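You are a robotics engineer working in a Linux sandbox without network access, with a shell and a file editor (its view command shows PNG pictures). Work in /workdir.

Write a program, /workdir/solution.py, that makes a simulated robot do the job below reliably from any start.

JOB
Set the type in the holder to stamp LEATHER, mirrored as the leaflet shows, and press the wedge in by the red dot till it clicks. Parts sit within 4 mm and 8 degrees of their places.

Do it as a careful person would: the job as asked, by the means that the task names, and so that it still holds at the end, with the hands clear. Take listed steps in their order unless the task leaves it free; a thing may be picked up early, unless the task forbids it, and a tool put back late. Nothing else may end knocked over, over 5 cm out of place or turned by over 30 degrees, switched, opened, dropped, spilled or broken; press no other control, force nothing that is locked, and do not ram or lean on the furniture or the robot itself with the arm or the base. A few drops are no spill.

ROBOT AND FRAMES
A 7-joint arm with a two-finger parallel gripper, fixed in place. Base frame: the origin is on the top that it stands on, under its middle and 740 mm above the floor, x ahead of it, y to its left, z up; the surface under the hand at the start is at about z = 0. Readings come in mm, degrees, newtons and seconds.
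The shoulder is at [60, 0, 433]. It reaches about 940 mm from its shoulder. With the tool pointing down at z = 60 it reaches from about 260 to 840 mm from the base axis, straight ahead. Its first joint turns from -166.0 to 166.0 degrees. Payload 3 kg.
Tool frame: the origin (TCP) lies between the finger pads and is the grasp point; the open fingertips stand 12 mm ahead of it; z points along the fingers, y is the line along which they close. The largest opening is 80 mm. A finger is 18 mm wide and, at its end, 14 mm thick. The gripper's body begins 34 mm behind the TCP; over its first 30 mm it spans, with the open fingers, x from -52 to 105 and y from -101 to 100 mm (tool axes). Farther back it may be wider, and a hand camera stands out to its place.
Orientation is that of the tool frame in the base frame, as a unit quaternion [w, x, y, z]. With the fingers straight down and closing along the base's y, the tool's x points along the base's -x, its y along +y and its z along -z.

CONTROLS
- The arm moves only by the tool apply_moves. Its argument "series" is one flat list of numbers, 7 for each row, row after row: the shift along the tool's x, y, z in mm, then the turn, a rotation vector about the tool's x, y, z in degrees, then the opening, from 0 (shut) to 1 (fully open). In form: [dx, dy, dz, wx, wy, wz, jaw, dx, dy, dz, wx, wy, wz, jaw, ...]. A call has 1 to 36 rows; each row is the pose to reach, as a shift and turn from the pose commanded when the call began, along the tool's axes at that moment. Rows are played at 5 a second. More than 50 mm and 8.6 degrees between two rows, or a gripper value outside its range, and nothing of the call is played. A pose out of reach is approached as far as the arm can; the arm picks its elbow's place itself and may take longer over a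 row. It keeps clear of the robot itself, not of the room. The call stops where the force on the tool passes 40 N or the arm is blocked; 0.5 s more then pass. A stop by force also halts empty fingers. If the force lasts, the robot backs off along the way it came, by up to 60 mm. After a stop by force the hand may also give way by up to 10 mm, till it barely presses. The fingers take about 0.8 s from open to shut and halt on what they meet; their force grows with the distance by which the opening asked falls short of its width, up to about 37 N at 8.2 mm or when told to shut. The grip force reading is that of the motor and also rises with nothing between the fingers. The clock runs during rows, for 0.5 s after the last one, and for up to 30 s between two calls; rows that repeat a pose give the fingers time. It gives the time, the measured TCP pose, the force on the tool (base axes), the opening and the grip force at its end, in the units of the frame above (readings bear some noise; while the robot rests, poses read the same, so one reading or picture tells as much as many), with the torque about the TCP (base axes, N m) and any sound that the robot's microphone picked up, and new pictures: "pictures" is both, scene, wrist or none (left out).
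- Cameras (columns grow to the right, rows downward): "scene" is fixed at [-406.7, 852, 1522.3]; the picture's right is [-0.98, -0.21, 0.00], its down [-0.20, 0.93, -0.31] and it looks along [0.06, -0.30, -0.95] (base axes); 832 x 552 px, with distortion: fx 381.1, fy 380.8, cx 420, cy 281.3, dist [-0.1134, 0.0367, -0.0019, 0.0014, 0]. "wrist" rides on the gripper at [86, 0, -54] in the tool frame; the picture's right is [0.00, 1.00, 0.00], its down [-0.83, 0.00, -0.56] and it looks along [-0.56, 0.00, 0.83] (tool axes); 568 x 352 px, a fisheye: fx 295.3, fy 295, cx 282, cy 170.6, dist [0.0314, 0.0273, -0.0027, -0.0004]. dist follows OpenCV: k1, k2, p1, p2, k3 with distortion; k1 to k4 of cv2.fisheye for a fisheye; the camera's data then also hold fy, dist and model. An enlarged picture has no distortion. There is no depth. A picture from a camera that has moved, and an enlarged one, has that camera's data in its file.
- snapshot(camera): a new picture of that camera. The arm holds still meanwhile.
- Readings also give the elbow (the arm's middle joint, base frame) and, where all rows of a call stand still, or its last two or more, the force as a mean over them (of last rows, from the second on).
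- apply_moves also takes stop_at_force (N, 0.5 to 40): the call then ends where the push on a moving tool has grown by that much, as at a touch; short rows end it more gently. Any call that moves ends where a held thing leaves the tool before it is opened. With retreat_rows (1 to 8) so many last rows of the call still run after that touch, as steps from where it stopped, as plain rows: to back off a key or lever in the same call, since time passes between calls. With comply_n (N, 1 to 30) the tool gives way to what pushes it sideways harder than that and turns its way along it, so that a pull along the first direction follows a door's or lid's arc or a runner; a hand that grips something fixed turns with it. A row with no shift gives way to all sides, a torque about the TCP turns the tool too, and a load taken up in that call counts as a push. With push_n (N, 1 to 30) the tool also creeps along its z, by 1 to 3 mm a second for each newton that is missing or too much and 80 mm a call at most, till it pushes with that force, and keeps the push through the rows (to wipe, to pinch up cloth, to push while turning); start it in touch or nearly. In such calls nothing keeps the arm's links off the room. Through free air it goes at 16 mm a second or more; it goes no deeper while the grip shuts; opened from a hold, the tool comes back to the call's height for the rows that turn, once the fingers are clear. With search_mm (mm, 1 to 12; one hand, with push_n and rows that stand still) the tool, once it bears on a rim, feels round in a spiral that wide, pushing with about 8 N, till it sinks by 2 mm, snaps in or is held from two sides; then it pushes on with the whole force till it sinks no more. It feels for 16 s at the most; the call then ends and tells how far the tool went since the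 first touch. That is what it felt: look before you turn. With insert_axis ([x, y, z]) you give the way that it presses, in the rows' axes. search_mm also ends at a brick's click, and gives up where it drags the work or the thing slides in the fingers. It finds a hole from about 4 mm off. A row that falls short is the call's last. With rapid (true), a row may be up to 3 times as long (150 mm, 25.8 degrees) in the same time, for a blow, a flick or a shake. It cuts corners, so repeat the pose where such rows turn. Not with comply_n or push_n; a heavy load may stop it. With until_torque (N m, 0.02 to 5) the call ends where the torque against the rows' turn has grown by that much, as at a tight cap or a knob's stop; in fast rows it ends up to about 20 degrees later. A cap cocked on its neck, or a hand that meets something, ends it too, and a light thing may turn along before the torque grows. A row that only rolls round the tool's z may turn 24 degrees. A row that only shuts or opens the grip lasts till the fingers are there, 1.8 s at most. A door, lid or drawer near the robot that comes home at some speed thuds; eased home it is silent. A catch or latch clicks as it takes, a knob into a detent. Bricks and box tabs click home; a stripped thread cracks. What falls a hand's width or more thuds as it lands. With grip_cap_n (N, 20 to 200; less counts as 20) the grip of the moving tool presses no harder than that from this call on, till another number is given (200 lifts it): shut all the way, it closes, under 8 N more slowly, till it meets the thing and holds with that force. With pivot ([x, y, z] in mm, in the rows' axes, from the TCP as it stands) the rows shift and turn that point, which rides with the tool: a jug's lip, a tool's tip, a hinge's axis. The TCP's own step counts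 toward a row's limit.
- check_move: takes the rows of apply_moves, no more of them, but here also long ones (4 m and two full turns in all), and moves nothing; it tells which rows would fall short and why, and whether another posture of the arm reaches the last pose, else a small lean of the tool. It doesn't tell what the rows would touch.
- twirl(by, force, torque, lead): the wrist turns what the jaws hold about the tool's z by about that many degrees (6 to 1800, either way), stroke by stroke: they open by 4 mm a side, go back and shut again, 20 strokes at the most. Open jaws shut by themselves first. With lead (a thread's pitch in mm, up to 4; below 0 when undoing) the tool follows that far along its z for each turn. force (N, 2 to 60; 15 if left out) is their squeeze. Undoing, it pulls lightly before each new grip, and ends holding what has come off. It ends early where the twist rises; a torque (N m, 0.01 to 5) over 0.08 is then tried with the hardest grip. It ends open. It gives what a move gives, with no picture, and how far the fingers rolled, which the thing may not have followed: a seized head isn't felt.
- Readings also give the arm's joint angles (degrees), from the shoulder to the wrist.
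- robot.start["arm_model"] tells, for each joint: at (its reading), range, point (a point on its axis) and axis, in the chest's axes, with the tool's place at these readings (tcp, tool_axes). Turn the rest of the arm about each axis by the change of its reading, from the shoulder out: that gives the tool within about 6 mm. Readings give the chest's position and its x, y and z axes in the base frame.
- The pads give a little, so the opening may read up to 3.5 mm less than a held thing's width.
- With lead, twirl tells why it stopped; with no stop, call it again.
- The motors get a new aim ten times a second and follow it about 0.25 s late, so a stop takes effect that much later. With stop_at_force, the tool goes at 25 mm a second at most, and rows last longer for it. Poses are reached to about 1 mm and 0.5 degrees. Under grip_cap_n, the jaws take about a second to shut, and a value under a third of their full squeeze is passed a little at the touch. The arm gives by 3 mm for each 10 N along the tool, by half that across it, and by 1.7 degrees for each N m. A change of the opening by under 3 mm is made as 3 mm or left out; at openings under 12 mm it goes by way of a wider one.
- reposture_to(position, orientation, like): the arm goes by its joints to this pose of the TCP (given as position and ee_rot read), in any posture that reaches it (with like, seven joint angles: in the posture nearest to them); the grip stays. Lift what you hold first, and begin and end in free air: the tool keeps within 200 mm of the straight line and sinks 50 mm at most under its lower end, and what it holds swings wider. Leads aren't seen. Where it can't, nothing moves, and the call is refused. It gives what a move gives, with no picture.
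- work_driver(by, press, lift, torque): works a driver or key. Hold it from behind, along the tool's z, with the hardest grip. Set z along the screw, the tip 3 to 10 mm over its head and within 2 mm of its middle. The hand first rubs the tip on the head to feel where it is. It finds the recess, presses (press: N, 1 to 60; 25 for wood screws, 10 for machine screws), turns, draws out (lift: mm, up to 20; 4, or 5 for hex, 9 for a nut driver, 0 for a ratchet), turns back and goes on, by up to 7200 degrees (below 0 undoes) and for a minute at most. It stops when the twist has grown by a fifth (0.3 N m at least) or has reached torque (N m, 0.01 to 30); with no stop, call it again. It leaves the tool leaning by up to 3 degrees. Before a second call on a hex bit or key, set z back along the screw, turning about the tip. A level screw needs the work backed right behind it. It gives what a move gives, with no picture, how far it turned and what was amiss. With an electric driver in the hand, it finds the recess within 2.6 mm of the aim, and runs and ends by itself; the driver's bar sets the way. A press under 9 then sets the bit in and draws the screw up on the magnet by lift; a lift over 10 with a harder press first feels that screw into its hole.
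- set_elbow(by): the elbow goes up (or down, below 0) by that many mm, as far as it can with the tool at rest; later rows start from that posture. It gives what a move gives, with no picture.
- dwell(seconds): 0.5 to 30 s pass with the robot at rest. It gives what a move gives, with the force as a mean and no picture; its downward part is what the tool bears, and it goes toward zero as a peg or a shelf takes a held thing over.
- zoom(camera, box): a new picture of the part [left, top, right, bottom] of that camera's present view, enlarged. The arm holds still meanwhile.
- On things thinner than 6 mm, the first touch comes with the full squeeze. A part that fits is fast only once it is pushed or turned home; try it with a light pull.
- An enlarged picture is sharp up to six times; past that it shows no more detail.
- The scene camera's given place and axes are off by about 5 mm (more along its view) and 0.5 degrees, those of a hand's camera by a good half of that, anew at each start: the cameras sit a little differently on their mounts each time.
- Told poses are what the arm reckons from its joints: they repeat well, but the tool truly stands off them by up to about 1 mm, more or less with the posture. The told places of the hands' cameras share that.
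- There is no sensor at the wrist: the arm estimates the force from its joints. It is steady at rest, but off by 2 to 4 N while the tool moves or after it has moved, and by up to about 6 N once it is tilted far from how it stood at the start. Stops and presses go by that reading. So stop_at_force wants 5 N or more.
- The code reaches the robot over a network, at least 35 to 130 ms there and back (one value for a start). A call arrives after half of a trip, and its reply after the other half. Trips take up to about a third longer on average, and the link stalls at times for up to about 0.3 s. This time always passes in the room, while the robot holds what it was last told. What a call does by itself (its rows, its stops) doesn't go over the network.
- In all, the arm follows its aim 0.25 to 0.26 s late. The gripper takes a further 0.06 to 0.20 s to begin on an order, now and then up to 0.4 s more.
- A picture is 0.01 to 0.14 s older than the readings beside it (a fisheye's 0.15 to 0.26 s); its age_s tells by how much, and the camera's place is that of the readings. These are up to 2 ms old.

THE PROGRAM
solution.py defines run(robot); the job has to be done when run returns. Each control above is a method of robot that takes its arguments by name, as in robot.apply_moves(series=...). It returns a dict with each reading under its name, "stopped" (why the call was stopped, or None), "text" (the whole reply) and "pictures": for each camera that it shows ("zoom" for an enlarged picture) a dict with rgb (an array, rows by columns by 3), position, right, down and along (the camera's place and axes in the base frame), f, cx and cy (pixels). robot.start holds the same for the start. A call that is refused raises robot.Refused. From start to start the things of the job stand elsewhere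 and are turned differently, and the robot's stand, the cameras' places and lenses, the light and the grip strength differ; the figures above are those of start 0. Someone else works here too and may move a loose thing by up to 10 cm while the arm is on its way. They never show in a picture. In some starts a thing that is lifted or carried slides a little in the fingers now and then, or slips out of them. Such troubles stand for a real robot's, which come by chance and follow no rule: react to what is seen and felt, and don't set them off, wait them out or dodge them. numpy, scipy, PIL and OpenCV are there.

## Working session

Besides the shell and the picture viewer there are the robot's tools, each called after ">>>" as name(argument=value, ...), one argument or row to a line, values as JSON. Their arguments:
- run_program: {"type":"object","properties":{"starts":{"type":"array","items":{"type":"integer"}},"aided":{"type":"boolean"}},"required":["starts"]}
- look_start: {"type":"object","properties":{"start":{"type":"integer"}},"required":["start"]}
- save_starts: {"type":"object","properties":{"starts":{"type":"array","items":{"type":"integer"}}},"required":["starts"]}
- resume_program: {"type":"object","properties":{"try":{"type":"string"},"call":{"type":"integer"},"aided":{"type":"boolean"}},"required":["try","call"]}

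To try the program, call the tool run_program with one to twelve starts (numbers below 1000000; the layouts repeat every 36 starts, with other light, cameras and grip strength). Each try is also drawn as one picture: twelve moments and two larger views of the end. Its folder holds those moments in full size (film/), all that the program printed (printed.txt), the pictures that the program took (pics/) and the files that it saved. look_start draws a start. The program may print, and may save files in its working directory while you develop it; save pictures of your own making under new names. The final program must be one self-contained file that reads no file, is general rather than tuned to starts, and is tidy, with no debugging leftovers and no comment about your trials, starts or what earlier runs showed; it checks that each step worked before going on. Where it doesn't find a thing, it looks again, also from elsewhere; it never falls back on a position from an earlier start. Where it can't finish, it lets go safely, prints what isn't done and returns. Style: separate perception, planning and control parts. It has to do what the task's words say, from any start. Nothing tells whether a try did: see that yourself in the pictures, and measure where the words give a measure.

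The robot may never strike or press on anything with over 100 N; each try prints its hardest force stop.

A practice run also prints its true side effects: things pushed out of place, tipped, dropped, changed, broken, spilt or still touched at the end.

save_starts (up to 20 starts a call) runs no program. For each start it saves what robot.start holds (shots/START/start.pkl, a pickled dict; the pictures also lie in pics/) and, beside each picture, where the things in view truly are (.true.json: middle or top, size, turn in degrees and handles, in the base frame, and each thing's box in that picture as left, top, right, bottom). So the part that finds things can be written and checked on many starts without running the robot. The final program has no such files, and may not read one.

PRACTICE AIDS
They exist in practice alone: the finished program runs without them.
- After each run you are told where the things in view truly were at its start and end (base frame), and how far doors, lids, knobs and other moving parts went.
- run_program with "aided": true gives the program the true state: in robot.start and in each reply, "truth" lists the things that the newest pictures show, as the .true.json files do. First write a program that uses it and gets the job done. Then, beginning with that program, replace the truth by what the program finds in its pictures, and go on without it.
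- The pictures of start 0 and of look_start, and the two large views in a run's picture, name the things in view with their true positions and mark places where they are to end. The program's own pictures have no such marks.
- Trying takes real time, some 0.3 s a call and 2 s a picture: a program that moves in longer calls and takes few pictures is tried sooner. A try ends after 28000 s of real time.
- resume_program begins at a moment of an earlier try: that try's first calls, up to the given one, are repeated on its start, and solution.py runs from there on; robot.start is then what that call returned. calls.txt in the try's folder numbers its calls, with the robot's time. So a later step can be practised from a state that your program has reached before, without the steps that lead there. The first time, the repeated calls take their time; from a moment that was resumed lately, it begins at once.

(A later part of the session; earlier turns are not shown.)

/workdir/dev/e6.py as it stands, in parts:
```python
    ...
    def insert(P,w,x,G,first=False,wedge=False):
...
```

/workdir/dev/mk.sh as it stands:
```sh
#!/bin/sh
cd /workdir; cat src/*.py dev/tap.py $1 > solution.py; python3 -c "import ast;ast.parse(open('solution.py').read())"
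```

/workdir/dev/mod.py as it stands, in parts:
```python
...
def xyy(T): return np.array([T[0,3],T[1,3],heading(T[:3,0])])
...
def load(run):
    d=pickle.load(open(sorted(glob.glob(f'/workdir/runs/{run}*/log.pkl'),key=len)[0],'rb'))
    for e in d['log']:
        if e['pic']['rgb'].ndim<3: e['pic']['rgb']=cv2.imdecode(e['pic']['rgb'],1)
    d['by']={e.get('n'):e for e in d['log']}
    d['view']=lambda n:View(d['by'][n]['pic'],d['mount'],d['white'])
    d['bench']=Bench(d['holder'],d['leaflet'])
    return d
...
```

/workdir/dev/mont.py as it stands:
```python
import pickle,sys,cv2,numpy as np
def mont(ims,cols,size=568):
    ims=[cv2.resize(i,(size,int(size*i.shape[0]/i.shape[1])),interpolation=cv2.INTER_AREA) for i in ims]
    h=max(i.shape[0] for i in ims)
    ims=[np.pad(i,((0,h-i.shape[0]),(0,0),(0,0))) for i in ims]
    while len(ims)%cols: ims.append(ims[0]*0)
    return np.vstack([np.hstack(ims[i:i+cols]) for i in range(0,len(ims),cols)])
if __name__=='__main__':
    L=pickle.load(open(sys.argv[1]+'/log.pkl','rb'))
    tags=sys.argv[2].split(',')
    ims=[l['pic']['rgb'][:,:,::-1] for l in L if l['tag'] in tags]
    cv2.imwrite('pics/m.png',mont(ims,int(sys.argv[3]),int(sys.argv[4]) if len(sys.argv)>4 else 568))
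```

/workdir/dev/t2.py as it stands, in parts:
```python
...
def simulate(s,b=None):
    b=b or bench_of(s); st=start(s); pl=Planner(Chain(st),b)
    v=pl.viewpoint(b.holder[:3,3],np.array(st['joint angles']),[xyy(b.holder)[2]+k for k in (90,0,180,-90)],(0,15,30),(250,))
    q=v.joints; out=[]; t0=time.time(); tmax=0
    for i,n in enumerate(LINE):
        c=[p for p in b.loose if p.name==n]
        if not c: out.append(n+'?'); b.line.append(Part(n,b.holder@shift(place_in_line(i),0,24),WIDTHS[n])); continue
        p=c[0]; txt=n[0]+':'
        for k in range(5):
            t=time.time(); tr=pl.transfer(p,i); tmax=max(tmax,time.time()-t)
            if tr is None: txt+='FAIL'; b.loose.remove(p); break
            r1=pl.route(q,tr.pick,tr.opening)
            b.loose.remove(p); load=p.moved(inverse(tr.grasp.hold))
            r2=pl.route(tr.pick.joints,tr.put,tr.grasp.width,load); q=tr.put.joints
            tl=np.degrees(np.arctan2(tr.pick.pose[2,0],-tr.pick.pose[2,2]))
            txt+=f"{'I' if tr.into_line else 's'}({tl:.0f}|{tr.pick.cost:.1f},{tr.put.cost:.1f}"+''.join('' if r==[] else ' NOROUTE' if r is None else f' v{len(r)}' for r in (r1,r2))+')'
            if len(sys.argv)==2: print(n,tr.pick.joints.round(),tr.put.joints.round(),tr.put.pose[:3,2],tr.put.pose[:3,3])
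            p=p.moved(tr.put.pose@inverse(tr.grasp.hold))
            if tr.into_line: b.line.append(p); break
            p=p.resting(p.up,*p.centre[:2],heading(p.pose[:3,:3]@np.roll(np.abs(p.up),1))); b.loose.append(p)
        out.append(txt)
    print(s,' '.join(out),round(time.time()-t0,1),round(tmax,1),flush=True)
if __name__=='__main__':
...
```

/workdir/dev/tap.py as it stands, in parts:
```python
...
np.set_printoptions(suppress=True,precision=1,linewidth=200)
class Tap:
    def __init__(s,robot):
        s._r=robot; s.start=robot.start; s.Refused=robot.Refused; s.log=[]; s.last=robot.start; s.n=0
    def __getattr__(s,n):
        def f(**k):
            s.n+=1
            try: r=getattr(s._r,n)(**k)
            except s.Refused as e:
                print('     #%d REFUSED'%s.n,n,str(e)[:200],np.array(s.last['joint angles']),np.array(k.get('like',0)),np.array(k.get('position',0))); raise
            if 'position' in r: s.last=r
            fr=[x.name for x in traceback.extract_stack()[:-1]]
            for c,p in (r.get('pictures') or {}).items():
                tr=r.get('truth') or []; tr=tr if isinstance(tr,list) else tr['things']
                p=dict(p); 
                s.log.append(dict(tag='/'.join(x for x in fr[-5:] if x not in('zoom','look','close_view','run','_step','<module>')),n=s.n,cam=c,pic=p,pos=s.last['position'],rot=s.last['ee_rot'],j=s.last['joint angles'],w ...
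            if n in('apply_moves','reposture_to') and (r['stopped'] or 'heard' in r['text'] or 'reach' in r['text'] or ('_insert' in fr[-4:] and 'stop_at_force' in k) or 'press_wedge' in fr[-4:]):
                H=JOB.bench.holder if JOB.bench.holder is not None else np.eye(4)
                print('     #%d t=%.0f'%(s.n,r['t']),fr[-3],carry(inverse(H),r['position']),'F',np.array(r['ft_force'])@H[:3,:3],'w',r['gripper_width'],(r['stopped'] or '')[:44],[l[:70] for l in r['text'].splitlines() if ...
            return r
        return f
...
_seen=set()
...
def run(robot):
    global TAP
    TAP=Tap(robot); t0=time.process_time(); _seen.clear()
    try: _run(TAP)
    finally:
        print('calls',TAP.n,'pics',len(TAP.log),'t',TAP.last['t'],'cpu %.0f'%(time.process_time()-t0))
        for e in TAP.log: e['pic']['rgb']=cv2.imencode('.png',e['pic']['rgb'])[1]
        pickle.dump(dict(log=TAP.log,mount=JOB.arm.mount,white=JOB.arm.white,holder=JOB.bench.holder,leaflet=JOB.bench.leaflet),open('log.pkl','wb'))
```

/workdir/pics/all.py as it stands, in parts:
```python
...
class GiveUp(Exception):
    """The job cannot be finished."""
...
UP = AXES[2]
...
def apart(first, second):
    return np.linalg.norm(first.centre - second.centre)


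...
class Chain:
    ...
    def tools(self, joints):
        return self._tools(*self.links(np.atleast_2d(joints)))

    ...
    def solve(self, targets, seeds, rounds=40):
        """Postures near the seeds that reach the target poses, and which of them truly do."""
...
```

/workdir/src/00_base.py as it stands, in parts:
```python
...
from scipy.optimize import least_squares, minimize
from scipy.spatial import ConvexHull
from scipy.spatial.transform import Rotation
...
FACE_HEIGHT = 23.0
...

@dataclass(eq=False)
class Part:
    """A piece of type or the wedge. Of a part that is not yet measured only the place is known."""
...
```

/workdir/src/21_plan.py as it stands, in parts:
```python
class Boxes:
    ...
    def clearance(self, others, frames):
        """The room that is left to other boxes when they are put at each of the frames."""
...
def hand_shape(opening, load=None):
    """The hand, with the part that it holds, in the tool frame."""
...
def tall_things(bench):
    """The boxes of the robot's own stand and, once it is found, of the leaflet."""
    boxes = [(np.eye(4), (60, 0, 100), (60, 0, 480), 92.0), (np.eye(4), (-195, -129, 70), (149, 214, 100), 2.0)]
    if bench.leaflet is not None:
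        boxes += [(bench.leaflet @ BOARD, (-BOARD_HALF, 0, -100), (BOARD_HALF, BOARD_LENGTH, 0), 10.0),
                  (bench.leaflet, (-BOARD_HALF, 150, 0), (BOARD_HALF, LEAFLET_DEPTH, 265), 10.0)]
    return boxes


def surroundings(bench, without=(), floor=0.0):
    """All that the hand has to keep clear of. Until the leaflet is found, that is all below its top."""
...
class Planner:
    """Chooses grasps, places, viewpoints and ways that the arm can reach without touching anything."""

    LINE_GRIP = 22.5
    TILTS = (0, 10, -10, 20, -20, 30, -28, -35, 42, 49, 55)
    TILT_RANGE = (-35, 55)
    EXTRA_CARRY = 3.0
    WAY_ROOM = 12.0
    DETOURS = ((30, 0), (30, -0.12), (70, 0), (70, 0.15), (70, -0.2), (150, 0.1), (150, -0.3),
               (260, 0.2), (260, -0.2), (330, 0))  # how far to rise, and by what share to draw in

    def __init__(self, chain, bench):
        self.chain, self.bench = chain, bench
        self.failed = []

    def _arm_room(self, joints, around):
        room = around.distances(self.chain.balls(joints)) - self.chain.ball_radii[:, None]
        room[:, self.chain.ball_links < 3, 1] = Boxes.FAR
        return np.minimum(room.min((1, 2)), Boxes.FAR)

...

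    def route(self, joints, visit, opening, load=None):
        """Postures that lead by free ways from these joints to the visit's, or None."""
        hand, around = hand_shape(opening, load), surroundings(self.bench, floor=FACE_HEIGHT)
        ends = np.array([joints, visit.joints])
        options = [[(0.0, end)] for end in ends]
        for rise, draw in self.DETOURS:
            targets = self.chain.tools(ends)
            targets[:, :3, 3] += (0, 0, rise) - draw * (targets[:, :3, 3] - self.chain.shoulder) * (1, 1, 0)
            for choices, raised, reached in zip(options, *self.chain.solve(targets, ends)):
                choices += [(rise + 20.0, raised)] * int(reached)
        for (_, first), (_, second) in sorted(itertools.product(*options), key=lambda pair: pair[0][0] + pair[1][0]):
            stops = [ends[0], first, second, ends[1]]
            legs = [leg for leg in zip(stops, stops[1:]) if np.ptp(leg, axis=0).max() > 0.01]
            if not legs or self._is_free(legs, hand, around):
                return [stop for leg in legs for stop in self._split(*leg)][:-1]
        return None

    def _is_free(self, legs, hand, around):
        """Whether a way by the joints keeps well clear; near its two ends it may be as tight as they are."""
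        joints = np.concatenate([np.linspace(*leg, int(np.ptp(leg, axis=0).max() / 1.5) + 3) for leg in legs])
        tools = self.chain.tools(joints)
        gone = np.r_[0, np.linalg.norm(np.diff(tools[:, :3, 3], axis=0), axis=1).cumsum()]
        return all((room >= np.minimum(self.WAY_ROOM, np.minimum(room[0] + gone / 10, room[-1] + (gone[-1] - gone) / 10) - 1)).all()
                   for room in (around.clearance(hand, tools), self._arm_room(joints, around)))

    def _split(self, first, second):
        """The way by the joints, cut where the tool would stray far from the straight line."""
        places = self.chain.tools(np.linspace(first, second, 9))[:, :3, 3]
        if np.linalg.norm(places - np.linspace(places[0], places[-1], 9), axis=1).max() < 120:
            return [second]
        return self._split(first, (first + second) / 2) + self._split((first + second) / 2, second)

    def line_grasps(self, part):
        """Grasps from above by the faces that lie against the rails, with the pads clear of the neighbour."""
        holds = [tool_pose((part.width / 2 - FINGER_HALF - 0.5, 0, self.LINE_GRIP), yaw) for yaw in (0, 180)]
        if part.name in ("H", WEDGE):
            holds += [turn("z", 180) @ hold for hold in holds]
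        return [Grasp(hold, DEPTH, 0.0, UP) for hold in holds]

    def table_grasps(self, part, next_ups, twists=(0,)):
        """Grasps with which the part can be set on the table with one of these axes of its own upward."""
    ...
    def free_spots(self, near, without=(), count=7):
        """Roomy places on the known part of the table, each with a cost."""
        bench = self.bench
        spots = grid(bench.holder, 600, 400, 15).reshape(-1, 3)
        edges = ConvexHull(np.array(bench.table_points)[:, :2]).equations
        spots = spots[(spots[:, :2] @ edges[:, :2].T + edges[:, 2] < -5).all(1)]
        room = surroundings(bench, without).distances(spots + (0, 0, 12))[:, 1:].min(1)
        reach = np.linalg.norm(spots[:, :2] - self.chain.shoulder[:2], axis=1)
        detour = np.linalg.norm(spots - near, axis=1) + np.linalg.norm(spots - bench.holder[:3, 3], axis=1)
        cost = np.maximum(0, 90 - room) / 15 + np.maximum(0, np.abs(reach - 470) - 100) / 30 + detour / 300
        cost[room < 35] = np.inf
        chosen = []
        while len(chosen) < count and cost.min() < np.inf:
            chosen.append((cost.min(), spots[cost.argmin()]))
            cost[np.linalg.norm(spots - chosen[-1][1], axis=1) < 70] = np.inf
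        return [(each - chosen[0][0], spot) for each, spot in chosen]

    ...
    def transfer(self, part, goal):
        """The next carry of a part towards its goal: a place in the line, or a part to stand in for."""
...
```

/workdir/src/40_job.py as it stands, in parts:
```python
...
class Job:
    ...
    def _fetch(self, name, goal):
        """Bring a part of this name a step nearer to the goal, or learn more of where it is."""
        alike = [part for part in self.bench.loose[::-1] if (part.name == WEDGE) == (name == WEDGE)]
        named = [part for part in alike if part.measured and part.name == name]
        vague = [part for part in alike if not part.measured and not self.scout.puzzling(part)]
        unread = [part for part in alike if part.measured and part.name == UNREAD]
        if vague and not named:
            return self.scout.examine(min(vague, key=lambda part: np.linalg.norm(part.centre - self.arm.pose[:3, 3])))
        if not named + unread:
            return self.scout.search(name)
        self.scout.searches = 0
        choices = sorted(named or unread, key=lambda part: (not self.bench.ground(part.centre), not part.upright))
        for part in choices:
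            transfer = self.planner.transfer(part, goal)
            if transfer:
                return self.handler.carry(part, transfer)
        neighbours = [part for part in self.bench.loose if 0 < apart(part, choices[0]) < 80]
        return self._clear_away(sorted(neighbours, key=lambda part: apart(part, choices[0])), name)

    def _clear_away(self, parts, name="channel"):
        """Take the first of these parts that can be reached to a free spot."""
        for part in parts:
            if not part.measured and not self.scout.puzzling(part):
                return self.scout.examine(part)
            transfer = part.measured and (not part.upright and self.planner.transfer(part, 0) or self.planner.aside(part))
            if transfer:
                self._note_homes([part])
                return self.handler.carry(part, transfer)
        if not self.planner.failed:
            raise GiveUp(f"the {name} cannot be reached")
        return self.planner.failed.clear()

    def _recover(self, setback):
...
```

```bash
cd /workdir; python3 - <<'E'
def sub(f,a,b,n=1):
    s=open(f).read(); assert s.count(a)>=1,(f,a); open(f,'w').write(s.replace(a,b) if n==0 else s.replace(a,b,n))
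P='src/21_plan.py'
sub(P,'(60, 0, 480), 92.0)','(60, 0, 480), 94.0)')
sub(P,"""    DETOURS = ((30, 0), (30, -0.12), (70, 0), (70, 0.15), (70, -0.2), (150, 0.1), (150, -0.3),
               (260, 0.2), (260, -0.2), (330, 0))  # how far to rise, and by what share to draw in
""","""    EASY_REACH = 450.0
    DETOURS = (  # how far to rise, and what share of the way to the easy reach to go
        (30, 0), (30, 0.1), (70, 0), (70, 0.25), (150, 0), (150, 0.35), (260, 0), (260, 0.55), (330, 0.3), (330, 0.8))
""")
sub(P,"""        for rise, draw in self.DETOURS:
            targets = self.chain.tools(ends)
            targets[:, :3, 3] += (0, 0, rise) - draw * (targets[:, :3, 3] - self.chain.shoulder) * (1, 1, 0)
""","""        for rise, share in self.DETOURS:
            targets = self.chain.tools(ends)
            away = (targets[:, :3, 3] - self.chain.shoulder) * (1, 1, 0)
            targets[:, :3, 3] += rise * UP + share * away * (self.EASY_REACH / np.linalg.norm(away, axis=1)[:, None] - 1)
""")
sub(P,"np.abs(reach - 470) - 100","np.abs(reach - self.EASY_REACH) - 100")
E
python3 dev/t2.py 0;  (python3 dev/t2.py $(seq 1 2 35) > pics/a.txt &  python3 dev/t2.py $(seq 0 2 34) > pics/b.txt; wait); cat pics/a.txt pics/b.txt | sort -n | grep -E "NOROUTE|FAIL|^(16|25|26|33) "
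```

```text
L [ 54.  26.  -0. 157.  -0.  -2.  10.] [-13.  29.  23. 161. 106. -10.  -7.] [-0.17 -0.   -0.98] [249.71 -26.5   50.16]
E [  64.   24.    0.  167.    0.  -11. -151.] [-10.  28.  24. 161. 106.  -9.  -4.] [-0.17 -0.   -0.98] [249.71 -14.    50.16]
A [-41.  24.  -0. 164.  -0.  -9. -77.] [  -8.   28.   25.  161.  105.   -9. -180.] [-0.17  0.   -0.98] [249.71  -0.5   50.16]
T [ 52.  35.  -3. 138.  -4.  55.  -3.] [111.  42. -35. 144. -38.  32. -23.] [ 0.58 -0.49 -0.66] [290.8 263.5  19.1]
T [ 49.  25.  -0. 159.  -0.  -4. -91.] [  -9.   26.   29.  169.   75.  -10. -145.] [-0.17  0.   -0.98] [249.71  16.    50.16]
H [-65.  27.  -0. 151.  -0.   1. -78.] [  -6.   26.   29.  169.   74.   -9. -141.] [-0.17  0.   -0.98] [249.71  30.5   50.16]
E [-51.  27.  20. 159.  11.  -1.  56.] [ 49.  26.  -0. 152.  -0.  12.  -1.] [-0.11 -0.13 -0.98] [290.8  263.5   16.56]
E [ 49.  25.  -0. 159.  -0.  -4. -91.] [  -2.   26.   29.  169.   72.   -8. -136.] [-0.17  0.   -0.98] [249.71  46.    50.16]
R [  79.   25.   -0.  159.    0.   -4. -114.] [   2.   25.   28.  169.   70.   -7. -131.] [-0.17  0.   -0.98] [249.71  59.5   50.16]
wedge [-122.   39.   43.  155.   36.   12. -149.] [-35.  49. -13. 112. -14.  71. -18.] [-0.77  0.28 -0.57] [ 240.67 -340.09   20.  ]
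wedge [-63.  26.  -0. 155.  -0.  -1. -43.] [   5.   25.   27.  169.   67.   -6. -125.] [-0.17  0.   -0.98] [249.71  74.5   50.16]
0 L:I(-0|0.0,6.7 NOROUTE) E:I(-0|0.6,6.7 v1) A:I(-0|0.2,6.7 NOROUTE) T:s(49|2.3,12.5 NOROUTE v1)I(-0|0.0,7.5 v1 v1) H:I(-0|0.0,7.5 NOROUTE NOROUTE) E:s(10|1.7,12.2 NOROUTE v2)I(-0|0.0,7.5) R:I(-0|0.0,7.5) w:s(-35|3.2,1.5 v2 NOROUTE)I(-0|0.0,7.4 v1 v2) 12.8 1.1
0 L:I(-0|0.0,6.7 NOROUTE) E:I(-0|0.6,6.7 v1) A:I(-0|0.2,6.7 NOROUTE) T:s(49|2.3,12.5 NOROUTE v1)I(-0|0.0,7.5 v1 v1) H:I(-0|0.0,7.5 NOROUTE NOROUTE) E:s(10|1.7,12.2 NOROUTE v2)I(-0|0.0,7.5) R:I(-0|0.0,7.5) w:s(-35|3.2,1.5 v2 NOROUTE)I(-0|0.0,7.4 v1 v2) 13.2 1.1
16 L:I(-0|0.0,1.0 v2 v2) E:s(0|3.4,5.3)I(-0|0.0,1.0) A:I(-0|0.0,1.0 v1) T:s(42|5.6,7.3 v1 v1)I(-0|0.0,1.0 v1) H:I(-0|0.0,1.0 v1 v1) E:I(-0|0.0,1.3 v1) R:I(-0|0.4,1.6 v1 v1) w:s(49|4.5,0.4 v2 v3)s(0|0.5,5.7)I(-0|0.0,1.8 v1) 3.8 0.8
25 L:s(42|6.0,10.5 v1)I(-0|0.0,4.8 v1) E:I(-0|1.2,4.7) A:I(-0|0.0,4.7) T:I(-0|2.5,4.8) H:I(-0|0.0,4.8) E:s(49|2.3,9.3 v1)I(-0|0.0,4.8 v1) R:I(-0|0.4,4.8) w:s(0|0.5,9.2)s(-35|3.0,1.4 v1 NOROUTE)I(-0|0.0,4.8 v1) 8.0 1.3
26 L:s(-10|4.7,5.6)I(-0|0.0,1.0) E:s(0|3.1,5.8)I(-0|0.0,1.0) A:I(-0|0.0,1.0 v1) T:s(49|2.5,6.7 v1 v1)I(-0|0.0,1.3 v1 v1) H:I(-0|0.0,1.6 v1 v1) E:I(-0|0.0,1.9 v1) R:I(-0|0.0,2.4) w:s(-35|2.8,1.7 v1 v2)I(-0|0.0,2.6 v1 v1) 4.3 1.2
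31 L:I(-0|1.3,1.0) E:s(0|0.5,4.6)I(-0|0.0,1.0) A:I(-0|0.0,1.0 v1) T:I(-0|0.0,1.0) H:s(49|4.2,5.4 v1)I(-0|0.0,1.0 v1) E:I(-0|0.0,1.0 v1) R:s(49|2.9,4.6 v1)I(-0|0.0,1.0 NOROUTE) wedge? 5.7 1.5
32 L:s(0|0.8,4.8)I(-0|0.0,1.0) E:I(-0|0.4,1.0 v1) A:I(-0|0.0,1.0 v1) T:I(-0|0.0,1.0) H:s(-28|2.4,5.7 v1)I(-0|0.0,1.0) E:I(-0|0.0,1.0) R:s(-35|2.3,6.5 NOROUTE)I(-0|0.0,1.0) w:s(-28|3.5,0.5 v1 v1)I(-0|0.0,1.0 v1) 5.7 1.7
33 L:I(-0|0.1,1.0) E:s(55|9.9,6.5 v3 v2)I(-0|0.0,1.0 v1) A:I(-0|0.0,1.0 v1) T:I(-0|0.2,1.0 v1) H:s(-10|1.4,5.1 v1)I(-0|0.0,1.0) E:I(-0|0.0,1.0 v1) R:I(-0|2.7,1.0) w:s(0|0.5,8.9)s(-35|2.2,1.4 v1)I(-0|0.0,1.0 v1) 6.9 1.5
```

```bash
cd /workdir; python3 - <<'E'
def sub(f,a,b,n=1):
    s=open(f).read(); assert s.count(a)>=1,(f,a); open(f,'w').write(s.replace(a,b) if n==0 else s.replace(a,b,n))
P='src/21_plan.py'
s=open(P).read()
i=s.index('    def route(self'); j=s.index('    def line_grasps')
s=s[:i]+'''    def route(self, joints, visit, opening, load=None):
        """Postures that lead by free ways from these joints to the visit's, or None."""
        hand, around = hand_shape(opening, load), surroundings(self.bench, floor=FACE_HEIGHT)
        ends = np.array([joints, visit.joints])

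        def survey(postures):
            tools = self.chain.tools(postures)
            return tools[:, :3, 3], np.c_[around.clearance(hand, tools), self._arm_room(postures, around)]

        end_places, end_rooms = survey(ends)

        def roomy(postures):
            """Which postures keep well clear; near the two ends they may be as tight as those are."""
            places, rooms = survey(postures)
            allowed = end_rooms + np.linalg.norm(places[:, None] - end_places, axis=2)[..., None] / 10 - 1
            return (rooms >= np.minimum(self.WAY_ROOM, allowed.min(1))).all(1)

        def is_free(first, second):
            way = np.linspace(first, second, int(np.abs(second - first).max() / 1.5) + 3)
            return roomy(way[::7]).all() and roomy(way).all()

        for count in (0, 100, 400):
            stopovers = self._stopovers(ends, count) if count else ends[:0]
            stops = shortest_way(np.r_[ends, stopovers[roomy(stopovers)]] if count else ends, is_free)
            if stops is not None:
                return [stop for leg in zip(stops, stops[1:]) for stop in self._split(*leg)][:-1]
        return None

    def _stopovers(self, ends, count):
        """Postures scattered over the two ends of a way and over the stretch between them."""
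        seeds = ends[0] + np.clip(self.chance.uniform(-1, 2, (count, 1)), 0, 1) * (ends[1] - ends[0])
        rises = 20 + 330 * self.chance.random((count, 1)) ** 2
        targets = self.chain.tools(seeds)
        targets[:, :3, 3] += rises * (UP + self.chance.normal(0, 0.45, (count, 3)) * (1, 1, 0))
        postures, reached = self.chain.solve(targets, seeds, rounds=15)
        return postures[reached]

    def _split(self, first, second):
        """The way by the joints, cut where the tool would stray far from the straight line or sink."""
        places = self.chain.tools(np.linspace(first, second, 9))[:, :3, 3]
        stray = np.linalg.norm(places - np.linspace(places[0], places[-1], 9), axis=1).max()
        if stray < 120 and places[:, 2].min() > places[[0, -1], 2].min() - 35:
            return [second]
        return self._split(first, (first + second) / 2) + self._split((first + second) / 2, second)

'''+s[j:]
s=s.replace('''    DETOURS = (  # how far to rise, and what share of the way to the easy reach to go
        (30, 0), (30, 0.1), (70, 0), (70, 0.25), (150, 0), (150, 0.35), (260, 0), (260, 0.55), (330, 0.3), (330, 0.8))
''','').replace('''    EASY_REACH = 450.0
''','').replace('self.EASY_REACH','470').replace("        self.failed = []\n","        self.failed, self.chance = [], np.random.default_rng(0)\n")
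s=s.replace('''@dataclass(eq=False)
class Visit:''','''def shortest_way(stops, is_free):
    """The shortest row of stops from the first to the second whose legs are all free, or None."""
    is_leg_free = functools.lru_cache(maxsize=None)(lambda first, second: is_free(stops[first], stops[second]))
    lengths = 40 + np.linalg.norm(stops[:, None] - stops, axis=2)
    reached, came_from = {0: 0.0}, {}
    while 1 not in reached and is_leg_free.cache_info().currsize < 1500:
        known = list(reached)
        totals = np.array(list(reached.values()))[:, None] + lengths[known]
        row, stop = np.unravel_index(np.argmin(totals + 1.5 * (lengths[1] - 40)), totals.shape)
    return None


@dataclass(eq=False)
class Visit:''')
i=s.index('def shortest_way'); j=s.index('@dataclass(eq=False)\nclass Visit')
s=s[:i]+'''def shortest_way(stops, is_free, most_legs=600):
    """A short row of stops from the first to the second with all its legs free, or None."""
    lengths = 40 + np.linalg.norm(stops[:, None] - stops, axis=2)
    verdicts = {}
    while len(verdicts) < most_legs:
        totals, nexts = dijkstra(lengths, indices=1, return_predecessors=True)
        if totals[0] == np.inf:
            break
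        row = [0]
        while row[-1] != 1:
            row.append(nexts[row[-1]])
        for leg in zip(row, row[1:]):
            if leg not in verdicts:
                verdicts[leg] = is_free(*stops[list(leg)])
            if not verdicts[leg]:
                lengths[leg] = lengths[leg[::-1]] = 0
                break
        else:
            return stops[row]
    return None


'''+s[j:]
open(P,'w').write(s)
sub('src/00_base.py','from scipy.spatial import ConvexHull','from scipy.sparse.csgraph import dijkstra\nfrom scipy.spatial import ConvexHull')
sub('dev/t2.py',"r1=pl.route(q,tr.pick,tr.opening)","t=time.time(); r1=pl.route(q,tr.pick,tr.opening); rmax=max(rmax,time.time()-t)")
sub('dev/t2.py',"r2=pl.route(tr.pick.joints,tr.put,tr.grasp.width,load);","t=time.time(); r2=pl.route(tr.pick.joints,tr.put,tr.grasp.width,load); rmax=max(rmax,time.time()-t);")
sub('dev/t2.py',"tmax=0","tmax=rmax=0")
sub('dev/t2.py',"round(tmax,1),","round(tmax,1),round(rmax,1),")
E
python3 dev/t2.py 0 25 31 32 16 33 1 2
```

```text
0 L:I(-0|0.0,6.7 v1) E:I(-0|0.6,6.7 v1) A:I(-0|0.2,6.7 v1) T:s(49|2.3,12.7 v1 v1)I(-0|0.0,7.5 v1 v1) H:I(-0|0.0,7.5 v2 v1) E:s(10|1.7,12.2 v1 v2)I(-0|0.0,7.5) R:I(-0|0.0,7.5) w:s(-35|3.2,1.5 v1 v1)I(-0|0.0,7.4 v1 v1) 6.1 1.2 1.2
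25 L:s(42|6.0,10.5 v1)I(-0|0.0,4.8 v1) E:I(-0|1.2,4.7) A:I(-0|0.0,4.7) T:I(-0|2.5,4.8) H:I(-0|0.0,4.8) E:s(49|2.3,9.3 v1)I(-0|0.0,4.8 v1) R:I(-0|0.4,4.8) w:s(0|0.5,9.2)s(-35|3.0,1.4 v1 v1)I(-0|0.0,4.8 v1) 6.0 1.4 0.2
31 L:I(-0|1.3,1.0) E:s(0|0.5,4.6)I(-0|0.0,1.0) A:I(-0|0.0,1.0 v1) T:I(-0|0.0,1.0) H:s(49|4.2,5.4 v1)I(-0|0.0,1.0 v1) E:I(-0|0.0,1.0 v1) R:s(49|2.9,4.6 v1)I(-0|0.0,1.0 v1) wedge? 3.8 1.6 0.1
32 L:s(0|0.8,4.8)I(-0|0.0,1.0) E:I(-0|0.4,1.0 v1) A:I(-0|0.0,1.0 v1) T:I(-0|0.0,1.0) H:s(-28|2.4,5.7 v1)I(-0|0.0,1.0) E:I(-0|0.0,1.0) R:s(-35|2.3,6.5 v1)I(-0|0.0,1.0) w:s(-28|3.5,0.6 v1 v1)I(-0|0.0,1.0 v1) 5.0 1.9 0.1
16 L:I(-0|0.0,1.0 v1 v1) E:s(0|3.4,5.3)I(-0|0.0,1.0) A:I(-0|0.0,1.0 v1) T:s(42|5.6,6.7 v1 v1)I(-0|0.0,1.0 v1 v1) H:I(-0|0.0,1.0 v1 v1) E:I(-0|0.0,1.3 v1) R:I(-0|0.4,1.6 v1 v1) w:s(49|4.5,0.0 v1 v1)I(-0|0.0,1.8 v1) 2.6 0.5 0.4
33 L:I(-0|0.1,1.0) E:s(55|9.9,6.5 v1 v1)I(-0|0.0,1.0 v1) A:I(-0|0.0,1.0 v1) T:I(-0|0.2,1.0 v1) H:s(-10|1.4,5.1 v1)I(-0|0.0,1.0) E:I(-0|0.0,1.0 v1) R:I(-0|2.7,1.0) w:s(0|0.5,8.9)s(-35|2.2,1.4 v1)I(-0|0.0,1.0 v1) 5.7 1.6 0.3
1 L:I(-0|0.3,1.0) E:I(-0|0.0,1.0) A:I(-0|0.0,1.0 v1) T:I(-0|1.2,1.0) H:I(-0|0.0,1.0 v1) E:I(-0|0.0,1.0 v1) R:I(-0|1.1,1.0) w:s(-35|2.9,2.3 v1 v1)I(-0|0.6,1.0 v1) 1.1 0.4 0.2
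2 L:I(-0|1.7,1.0) E:I(-0|1.8,1.0) A:I(-0|0.0,1.0 v1) T:I(-0|0.0,1.0) H:I(-0|0.0,1.0 v1) E:I(-0|0.0,1.0 v1) R:I(-0|1.1,1.0) w:s(0|1.3,10.6 v1)s(-35|2.3,3.3 v1)I(-0|0.0,1.0 v1) 3.6 1.0 0.1
```

```bash
cd /workdir; python3 - <<'E'
def sub(f,a,b,n=1):
    s=open(f).read(); assert s.count(a)>=1,(f,a); open(f,'w').write(s.replace(a,b) if n==0 else s.replace(a,b,n))
P='src/21_plan.py'
sub(P,'''        self.failed, self.chance = [], np.random.default_rng(0)
''','''        self.failed, self.pardons, self.chance = [], 4, np.random.default_rng(0)

    def pardon(self):
        """Let the poses that have failed be used again, a few times at most; tell whether that changes anything."""
        if not self.failed or not self.pardons:
            return False
        self.failed, self.pardons = [], self.pardons - 1
        return True
''')
s=open(P).read().rstrip('\n')
s+='''

    def blockers(self, part, goal):
        """The part's near neighbours, the nearest first, if it could be carried without them."""
        near = [other for other in self.bench.loose if 0 < apart(other, part) < 80]
        alone = copy.copy(self)
        alone.bench = replace(self.bench, loose=[other for other in self.bench.loose if other not in near])
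        return sorted(near, key=lambda other: apart(other, part)) if near and alone.transfer(part, goal) else []


'''
open(P,'w').write(s)
J='src/40_job.py'
sub(J,'''        neighbours = [part for part in self.bench.loose if 0 < apart(part, choices[0]) < 80]
        return self._clear_away(sorted(neighbours, key=lambda part: apart(part, choices[0])), name)
''','''        return self.planner.pardon() or self._clear_away(self.planner.blockers(choices[0], goal), name)
''')
sub(J,'''        if not self.planner.failed:
            raise GiveUp(f"the {name} cannot be reached")
        return self.planner.failed.clear()
''','''        if not self.planner.pardon():
            raise GiveUp(f"the {name} cannot be reached")
''')
T='dev/tap.py'
sub(T,"class Tap:","""import builtins
_out=[]
def print(*a):
    m=' '.join(map(str,a)); _out.append(m)
    if m.startswith(('Done','Not fin','calls')): builtins.print(m)
class Tap:""")
sub(T,"t0=time.process_time(); _seen.clear()","t0=time.process_time(); _seen.clear(); _out.clear()")
sub(T,"        for e in TAP.log:","        open('trace.txt','w').write('\\n'.join(_out)+'\\n')\n        for e in TAP.log:")
sub(T,"'cpu %.0f'%(time.process_time()-t0))","'cpu %.0f'%(time.process_time()-t0),'setbacks',sum(m.startswith('Trying') for m in _out),'slips',sum('slipped' in m for m in _out),'refusals',sum('REFUSED' in m for m in _out))")
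E
dev/mk.sh
```

```text
(no output)
```

>>> run_program(
  starts=[36,61,39,40],
)

```text
start 36: the program ran to its end; ended at 92 s after 77 calls; force stops 0; side effects: none; picture: runs/024_start36/film.png
truly, at the start (base frame, mm): letter l type middle [279.0, 298.0, 12.0], turned 44.0 degrees; letter e type middle [190.0, 269.0, 12.0], turned -145.0 degrees; letter a type middle [296.0, -210.0, 12.0], turned -144.0 degrees; letter t type middle [236.0, 170.0, 12.0], turned -124.0 degrees; letter h type middle [225.0, -362.0, 12.0], turned -167.0 degrees; letter e type middle [364.0, -141.0, 12.0], turned 171.0 degrees; letter r type middle [129.0, 343.0, 12.0], turned 13.0 degrees; locking wedge middle [246.0, -265.0, 8.0], turned 30.0 degrees; stamp leaflet middle [481.0, 102.0, 133.0], turned -95.0 degrees; letter p type middle [295.0, -155.0, 12.0], turned -85.0 degrees; letter k type middle [225.0, -225.0, 12.0], turned -96.0 degrees
truly, at the end (base frame, mm): letter l type middle [245.0, -21.0, 36.0], turned -90.0 degrees; letter e type middle [190.0, 269.0, 12.0], turned -145.0 degrees; letter a type middle [296.0, -210.0, 12.0], turned -144.0 degrees; letter t type middle [236.0, 170.0, 12.0], turned -124.0 degrees; letter h type middle [225.0, -362.0, 12.0], turned -167.0 degrees; letter e type middle [364.0, -141.0, 12.0], turned 171.0 degrees; letter r type middle [129.0, 343.0, 12.0], turned 13.0 degrees; locking wedge middle [246.0, -265.0, 8.0], turned 30.0 degrees; letter f type middle [225.0, 275.0, 12.0], turned -93.0 degrees; stamp leaflet middle [481.0, 102.0, 133.0], turned -95.0 degrees
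Not finished: the L cannot be reached. Left to do: set the L, set the E, set the A, set the T, set the H, set the E, set the R, set the wedge, press the wedge home.
calls 77 pics 30 t 91.6 cpu 13 setbacks 2 slips 1 refusals 8

start 61: the program ran to its end; ended at 143 s after 101 calls; force stops 0; side effects: none; picture: runs/024_start61/film.png
truly, at the start (base frame, mm): letter l type middle [448.0, 171.0, 12.0], turned 37.0 degrees; letter e type middle [284.0, 77.0, 12.0], turned -20.0 degrees; letter a type middle [212.0, -386.0, 12.0], turned 10.0 degrees; letter t type middle [331.0, -3.0, 12.0], turned 11.0 degrees; letter h type middle [167.0, -436.0, 12.0], turned -78.0 degrees; letter e type middle [140.0, -174.0, 12.0], turned -153.0 degrees; letter r type middle [191.0, 282.0, 12.0], turned 22.0 degrees; locking wedge middle [229.0, -456.0, 8.0], turned 23.0 degrees; letter k type middle [225.0, -325.0, 12.0], turned -96.0 degrees; letter p type middle [295.0, -255.0, 12.0], turned -85.0 degrees; stamp leaflet middle [514.0, -129.0, 133.0], turned -92.0 degrees
truly, at the end (base frame, mm): letter l type middle [448.0, 171.0, 12.0], turned 37.0 degrees; letter e type middle [284.0, 77.0, 12.0], turned -20.0 degrees; letter a type middle [212.0, -386.0, 12.0], turned 10.0 degrees; letter t type middle [331.0, -3.0, 12.0], turned 11.0 degrees; letter h type middle [167.0, -436.0, 12.0], turned -78.0 degrees; letter e type middle [140.0, -174.0, 12.0], turned -153.0 degrees; letter r type middle [191.0, 282.0, 12.0], turned 22.0 degrees; locking wedge middle [229.0, -456.0, 8.0], turned 23.0 degrees; stamp leaflet middle [514.0, -129.0, 133.0], turned -92.0 degrees; letter p type middle [295.0, -255.0, 12.0], turned -85.0 degrees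; letter k type middle [225.0, -325.0, 12.0], turned -96.0 degrees; letter f type middle [225.0, 175.0, 12.0], turned -93.0 degrees
Not finished: the holder's screws could not be seen well enough. Left to do: set the L, set the E, set the A, set the T, set the H, set the E, set the R, set the wedge, press the wedge home.
calls 101 pics 62 t 142.8 cpu 42 setbacks 0 slips 0 refusals 0

start 39: the program ran to its end; ended at 245 s after 163 calls; force stops 0; side effects: none; picture: runs/024_start39/film.png
truly, at the start (base frame, mm): letter l type middle [184.0, 418.0, 12.0], turned -44.0 degrees; letter e type middle [337.0, 284.0, 12.0], turned 73.0 degrees; letter a type middle [611.0, 299.0, 12.0], turned -70.0 degrees; letter t type middle [386.0, 330.0, 12.0], turned 135.0 degrees; letter h type middle [815.0, 134.0, 12.0], turned 154.0 degrees; letter e type middle [507.0, 135.0, 12.0], turned -160.0 degrees; letter r type middle [229.0, 326.0, 12.0], turned -15.0 degrees; locking wedge middle [791.0, 315.0, 8.0], turned 143.0 degrees; letter f type middle [225.0, 225.0, 12.0], turned -3.0 degrees; stamp leaflet middle [606.0, 505.0, 133.0], turned 11.0 degrees
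truly, at the end (base frame, mm): letter l type middle [528.0, 245.0, 36.0], turned 0.0 degrees; letter e type middle [483.0, 245.0, 33.0], turned 92.0 degrees; letter a type middle [611.0, 299.0, 12.0], turned -70.0 degrees; letter t type middle [386.0, 330.0, 12.0], turned 135.0 degrees; letter h type middle [815.0, 134.0, 12.0], turned 154.0 degrees; letter e type middle [507.0, 135.0, 12.0], turned -160.0 degrees; letter r type middle [229.0, 326.0, 12.0], turned -15.0 degrees; locking wedge middle [791.0, 315.0, 8.0], turned 143.0 degrees; letter p type middle [655.0, 295.0, 12.0], turned 5.0 degrees; letter k type middle [725.0, 225.0, 12.0], turned -6.0 degrees; stamp leaflet middle [606.0, 505.0, 133.0], turned 11.0 degrees; letter f type middle [225.0, 225.0, 12.0], turned -3.0 degrees
Not finished: the channel cannot be reached. Left to do: set the E, set the A, set the T, set the H, set the E, set the R, set the wedge, press the wedge home.
calls 163 pics 59 t 244.4 cpu 45 setbacks 3 slips 2 refusals 0

start 40: the program ran to its end; ended at 462 s after 330 calls; force stops 0; side effects: none; picture: runs/024_start40/film.png
truly, at the start (base frame, mm): letter l type middle [283.0, 300.0, 12.0], turned 38.0 degrees; letter e type middle [322.0, 391.0, 12.0], turned 160.0 degrees; letter a type middle [617.0, 280.0, 12.0], turned -87.0 degrees; letter t type middle [456.0, 355.0, 12.0], turned 171.0 degrees; letter h type middle [740.0, 37.0, 12.0], turned -162.0 degrees; letter e type middle [558.0, 46.0, 12.0], turned 8.0 degrees; letter r type middle [163.0, 344.0, 12.0], turned -20.0 degrees; locking wedge middle [691.0, 135.0, 8.0], turned 105.0 degrees; letter f type middle [225.0, 225.0, 12.0], turned -3.0 degrees; stamp leaflet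 middle [587.0, 527.0, 133.0], turned -11.0 degrees
truly, at the end (base frame, mm): letter l type middle [528.0, 245.0, 36.0], turned 0.0 degrees; letter e type middle [455.0, 245.0, 36.0], turned 0.0 degrees; letter a type middle [500.0, 245.0, 36.0], turned 0.0 degrees; letter t type middle [485.0, 245.0, 36.0], turned 0.0 degrees; letter h type middle [470.0, 245.0, 36.0], turned -180.0 degrees; letter e type middle [515.0, 245.0, 36.0], turned 0.0 degrees; letter r type middle [441.0, 245.0, 36.0], turned 0.0 degrees; locking wedge middle [424.0, 245.0, 35.0], turned 0.0 degrees; letter p type middle [655.0, 295.0, 12.0], turned 5.0 degrees; stamp leaflet middle [587.0, 527.0, 133.0], turned -11.0 degrees; letter f type middle [225.0, 225.0, 12.0], turned -3.0 degrees; letter k type middle [725.0, 225.0, 12.0], turned -6.0 degrees
Done: the line is set for LEATHER, mirrored, and the wedge has clicked.
calls 330 pics 91 t 462.2 cpu 31 setbacks 2 slips 1 refusals 0
```

```bash
cd /workdir; for s in 36 61 39; do echo == $s; cut -c1-210 runs/024_start$s/trace.txt | sed 's/reposture_to it found no way there; nothing moved//'; done
```

```text
== 36
    calibrate -> holder [244.7  24.4] -90.0 leaflet [480.4 102.8] -95 mount [ 0.3 -0.9 -3.4  0.  -0.   0.3] t=40
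#24 t=40 look_over [214.8 314.4   0. ]
    scan -> +L[280 298  12] yaw44 +E[190 269  11] yaw-145 +F[225 275  12] yaw-93 +unrea[ 18 631  10]? +T[236 170  12] yaw-124 +R[129 343  12] yaw13
#33 t=45 look_over [214.7  24.4   0. ]
     #34 REFUSED  [ 62.2 -21.5   1.7 163.3   0.8  53.1  -0.5] [-46.7 -67.2  67.  168.9  42.5  93.9 -42.3] [234.7  27.6 289.3]
     #36 REFUSED  [  8.  -44.2  34.  166.2  21.6  73.4 -21.2] [-46.7 -67.2  67.  168.9  42.5  93.9 -42.3] [234.7  27.6 289.3]
     #37 REFUSED  [  8.  -44.2  34.  166.2  21.6  73.4 -21.2] [-19.4 -55.7  50.5 167.6  32.1  83.6 -31.8] [247.1  92.2 319. ]
     #38 REFUSED  [  8.  -44.2  34.  166.2  21.6  73.4 -21.2] [ -5.7 -50.   42.3 166.9  26.8  78.5 -26.5] [246.9 123.2 327.5]
     #40 REFUSED  [  4.2 -44.7  31.7 167.6  19.4  75.  -19.3] [-19.4 -55.7  50.5 167.6  32.1  83.6 -31.8] [247.1  92.2 319. ]
     #42 REFUSED  [ -0.3 -44.   29.7 169.1  17.4  75.8 -17. ] [-46.7 -67.2  67.  168.9  42.5  93.9 -42.3] [234.7  27.6 289.3]
     #43 REFUSED  [ -0.3 -44.   29.7 169.1  17.4  75.8 -17. ] [-23.5 -55.6  48.4 169.   30.   84.8 -29.7] [242.7  64.3 317.5]
     #45 REFUSED  [ -3.5 -44.8  26.1 170.7  15.3  77.4 -14.4] [-46.7 -67.2  67.  168.9  42.5  93.9 -42.3] [234.7  27.6 289.3]
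    scan -> +A[ 296 -211   12] yaw-144 +K[ 225 -226   12] yaw-96 +wedge[ 245 -267   10]? +P[ 295 -156   11] yaw-85 +H[ 225 -363   12] yaw14
#52 t=56 look_over [ 214.5 -265.6    0. ]
    scan -> +E[ 365 -142   12] yaw171
#56 t=62 carry L[280 298  12] up[0 0 1] yaw44 LINE tilt -0->-0 cost 8.3 to [248.6 -25.6  50.2]
    check -> L[280 298  12] up[0 0 1] yaw44 moved [0.7 0.7 0. ]
    seen L [ 1.3 -0.3  1. ]
    channel -0.06
     #72 t=85 _insert [42.3  5.5 70.6] F [ 0.2 -0.2  0.1] w 0.0 stopped in row 4: the held thing left the to []
Trying again: the part slipped out of the fingers.
     #73 t=86 rise [42.5  5.1 87.4] F [-0.3 -0.1 -1.1] w 0.0  ['out of reach, approached as far as the arm can: row 2 (row 2: the arm ']
Trying again: a pose was out of reach.
#73 t=86 examine unrea[ 18 631  10]?
    face -> NO VIEW
    face -> NO VIEW
    face -> NO VIEW
    face -> NO VIEW
    face -> NO VIEW
    face -> NO VIEW
#73 t=86 examine unrea[ 18 631  10]?
    face -> NO VIEW
    face -> NO VIEW
    face -> NO VIEW
    face -> NO VIEW
    face -> NO VIEW
    face -> NO VIEW
#73 t=86 search L
#73 t=86 look_over [214.8 314.4   0. ]
    scan -> +L[245 -22  36] yaw-90
Not finished: the L cannot be reached. Left to do: set the L, set the E, set the A, set the T, set the H, set the E, set the R, set the wedge, press the wedge home.
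calls 77 pics 30 t 91.6 cpu 13 setbacks 2 slips 1 refusals 8
== 61
Not finished: the holder's screws could not be seen well enough. Left to do: set the L, set the E, set the A, set the T, set the H, set the E, set the R, set the wedge, press the wedge home.
calls 101 pics 62 t 142.8 cpu 42 setbacks 0 slips 0 refusals 0
== 39
    calibrate -> holder [474.4 245. ] -0.0 leaflet [604.4 502.8] 10 mount [-1.2  1.9  3.1  0.1  0.1 -0.2] t=44
#24 t=44 look_over [184.4 215.3   0. ]
    scan -> +R[229 326  12] yaw-14 +F[224 225  12] yaw-3 +T[386 330  12] yaw135 +E[506 135  12] yaw-161 +L[184 418  12] yaw-44 +E[336 284  12] yaw73
#33 t=47 look_over [474.4 215.    0. ]
    scan -> +K[726 225  12] yaw-6 +P[656 296  12] yaw6 +A[611 300  12] yaw-70
#39 t=52 look_over [764.4 214.8   0. ]
    scan -> +wedge[790 314  10]? +H[815 135  12] yaw-26
#43 t=57 carry L[184 418  12] up[0 0 1] yaw-44 LINE tilt -0->-0 cost 1.9 to [524.4 245.   46.5]
    check -> L[183 418  12] up[0 0 1] yaw-45 moved [-0.3 -0.6  0. ]
    seen L [0. 0. 0.]
    channel 0.09
     #59 t=81 _insert [45.   0.  59.6] F [ 0.8 -0.7 -0.4] w 17.3  []
     #60 t=84 _insert [45.6  0.3 46.6] F [0.3 1.2 0.4] w 17.3 stopped in row 11: the force on the tool cha []
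     #62 t=87 _insert [49.5  0.  47.1] F [-0.4  1.3 -1.3] w 17.3 stopped in row 8: the force on the tool chan []
    seen L [-0.7 -0.3  0. ]
#66 t=91 carry E[336 284  12] up[0 0 1] yaw73 LINE tilt -0->-0 cost 1.6 to [511.9 245.   46.5]
    check -> E[337 285  12] up[0 0 1] yaw73 moved [0.1 0.5 0. ]
     #76 t=106 _swing [-23.6  21.1  83.7] F [ 1.1  0.  -1.3] w 0.0 the held thing left the tool; the commanded  []
Trying again: the part slipped out of the fingers.
#76 t=106 look_over [450.8 266.1  83.7]
    scan -> +E[430 274  26] yaw32
    read_line -> L[ 0.  -0.3]
#84 t=112 carry E[430 274  26] up[0 0 1] yaw32 table tilt -10->-10 cost 16.2 to [309.5 395.2  23.5]
    check -> E[430 275  26] up[0 0 1] yaw32 moved [-0.5  0.5  0. ]
Trying again: the E was not gripped as planned.
#94 t=127 examine unrea[430 275  26]?
    scan -> +E[430 278  26] yaw7
    examine -> +E[429 278  26] yaw8 -E
#102 t=135 carry E[429 278  26] up[0 0 1] yaw8 table tilt 0->0 cost 6.5 to [639.3 139.9  16. ]
    check -> E[429 279  26] up[0 0 1] yaw7 moved [-0.8  0.4  0. ]
     #114 t=156 _set_down [ 165.2 -105.1   16.3] F [0.5 0.3 1. ] w 12.9 stopped in row 9: the force on the tool chan []
#116 t=159 carry E[639 140  12] up[0 0 1] yaw0 LINE tilt -0->-0 cost 1.2 to [511.9 245.   46.5]
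    scan -> +E[639 140  12] yaw0
    check -> E[638 139  12] up[0 0 1] yaw0 moved [-1. -1.  0.]
     #126 t=173 _swing [37.2  0.1 84.5] F [ 0.8 -0.2 -1.6] w 0.0 the held thing left the tool; the commanded  []
Trying again: the part slipped out of the fingers.
#126 t=173 look_over [511.6 245.1  84.5]
    scan -> +unrea[482 246  34]?
    read_line -> L[ 0.2 -0.3]
    scan -> +unrea[482 246  34]? -unrea
#135 t=182 examine unrea[482 246  34]?
    scan -> +unrea[483 245  34]? -unrea
    examine -> +unrea[483 245  34]? -unrea
#155 t=229 examine unrea[483 245  34]?
    scan -> +unrea[483 246  34]? -unrea
    examine -> +unrea[483 246  33] up[0 1 0] yaw-177 -unrea
Not finished: the channel cannot be reached. Left to do: set the E, set the A, set the T, set the H, set the E, set the R, set the wedge, press the wedge home.
calls 163 pics 59 t 244.4 cpu 45 setbacks 3 slips 2 refusals 0
```

```bash
cd /workdir; cat dev/v.py; python3 - <<'E'
import sys; sys.path.insert(0,'dev')
from mod import *
d=load('024_start61')
print(xyy(d['holder']),xyy(d['leaflet']))
for e in d['log']: print(e['n'],e['tag'],e['cam'],np.round(e['pos']),end=' | ')
E
```

```text
from mod import *
# usage: v.py run cols size n|a-b ...
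d=load(sys.argv[1]); ims=[]
for a in sys.argv[4:]:
    lo,hi=(a.split('-')*2)[:2]
    for e in d['log']:
        if int(lo)<=e['n']<=int(hi):
            im=e['pic']['rgb'].copy(); cv2.putText(im,'%d %s'%(e['n'],e['tag'][-28:]),(5,28),0,0.9,(255,255,0),2); ims.append(im)
print(len(ims)); show(ims,int(sys.argv[2]),int(sys.argv[3]))
[245.9  -76.93 -89.9 ] [ 421.89 -126.89  -92.57]
1 find_holder/<genexpr>/_spot_holder zoom [ 313. -393.  333.] | 2 find_holder/<genexpr>/_spot_holder zoom [ 313. -393.  333.] | 3 find_holder/<genexpr>/_spot_holder zoom [ 313. -393.  333.] | 4 find_holder/<genexpr>/_spot_holder zoom [ 313. -393.  333.] | 5 find_holder/<genexpr>/_spot_holder zoom [ 313. -393.  333.] | 6 find_holder/<genexpr>/_spot_holder zoom [ 313. -393.  333.] | 10 find_holder/<genexpr> wrist [ 277. -336.  335.] | 11 find_holder/<genexpr>/_spot_holder zoom [ 277. -336.  335.] | 12 find_holder/<genexpr>/_spot_holder zoom [ 277. -336.  335.] | 13 find_holder/<genexpr>/_spot_holder zoom [ 277. -336.  335.] | 14 find_holder/<genexpr> scene [ 277. -336.  335.] | 15 find_holder/<genexpr>/_spot_holder zoom [ 277. -336.  335.] | 16 find_holder/<genexpr>/_spot_holder zoom [ 277. -336.  335.] | 17 find_holder/<genexpr>/_spot_holder zoom [ 277. -336.  335.] | 20 find_holder/<genexpr> wrist [ 277. -337.  334.] | 21 find_holder/<genexpr>/_spot_holder zoom [ 277. -337.  334.] | 22 find_holder/<genexpr>/_spot_holder zoom [ 277. -337.  334.] | 23 find_holder/<genexpr> scene [ 277. -337.  334.] | 24 find_holder/<genexpr>/_spot_holder zoom [ 277. -337.  334.] | 25 find_holder/<genexpr>/_spot_holder zoom [ 277. -337.  334.] | 28 find_holder/<genexpr> wrist [ 277. -336.  335.] | 29 find_holder/<genexpr> scene [ 277. -336.  335.] | 30 find_holder/<genexpr>/_spot_holder zoom [ 277. -336.  335.] | 31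 find_holder/<genexpr>/_spot_holder zoom [ 277. -336.  335.] | 32 find_holder/<genexpr>/_spot_holder zoom [ 277. -336.  335.] | 35 find_holder/<genexpr> wrist [ 277. -336.  335.] | 36 find_holder/<genexpr>/_spot_holder zoom [ 277. -336.  335.] | 37 find_holder/<genexpr>/_spot_holder zoom [ 277. -336.  335.] | 38 find_holder/<genexpr>/_spot_holder zoom [ 277. -336.  335.] | 39 find_holder/<genexpr> scene [ 277. -336.  335.] | 40 find_holder/<genexpr>/_spot_holder zoom [ 277. -336.  335.] | 41 find_holder/<genexpr>/_spot_holder zoom [ 277. -336.  335.] | 45 find_holder/<genexpr> wrist [ 239. -277.  399.] | 46 find_holder/<genexpr>/_spot_holder zoom [ 239. -277.  399.] | 47 find_holder/<genexpr>/_spot_holder zoom [ 239. -277.  399.] | 48 find_holder/<genexpr>/_spot_holder zoom [ 239. -277.  399.] | 49 find_holder/<genexpr> scene [ 239. -277.  399.] | 50 find_holder/<genexpr>/_spot_holder zoom [ 239. -277.  399.] | 51 find_holder/<genexpr>/_spot_holder zoom [ 239. -277.  399.] | 54 find_holder/<genexpr> wrist [ 239. -278.  400.] | 55 find_holder/<genexpr>/_spot_holder zoom [ 239. -278.  400.] | 56 find_holder/<genexpr>/_spot_holder zoom [ 239. -278.  400.] | 57 find_holder/<genexpr>/_spot_holder zoom [ 239. -278.  400.] | 58 find_holder/<genexpr> scene [ 239. -278.  400.] | 59 find_holder/<genexpr>/_spot_holder zoom [ 239. -278.  400.] | 60 find_holder/<genexpr>/_spot_holder zoom [ 239. -278.  400.] | 63 find_holder/<genexpr> wrist [ 239. -278.  400.] | 64 find_holder/<genexpr> scene [ 239. -278.  400.] | 65 find_holder/<genexpr>/_spot_holder zoom [ 239. -278.  400.] | 66 find_holder/<genexpr>/_spot_holder zoom [ 239. -278.  400.] | 69 find_holder/<genexpr> wrist [ 239. -277.  400.] | 70 find_holder/<genexpr>/_spot_holder zoom [ 239. -277.  400.] | 73 find_leaflet wrist [313.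 -74. 388.] | 74 find_leaflet/_spot_holder zoom [313. -74. 388.] | 78 w/calibrate zoom [256. -52. 126.] | 81 w/calibrate zoom [276. -89. 123.] | 84 w/calibrate zoom [ 236. -101.  126.] | 88 w/calibrate zoom [270. -87. 126.] | 91 w/calibrate zoom [268. -22. 175.] | 94 w/calibrate zoom [272. -88. 183.] | 97 w/calibrate zoom [ 223. -132.  175.] | 101 w/calibrate zoom [ 338. -115.  154.] | 
```

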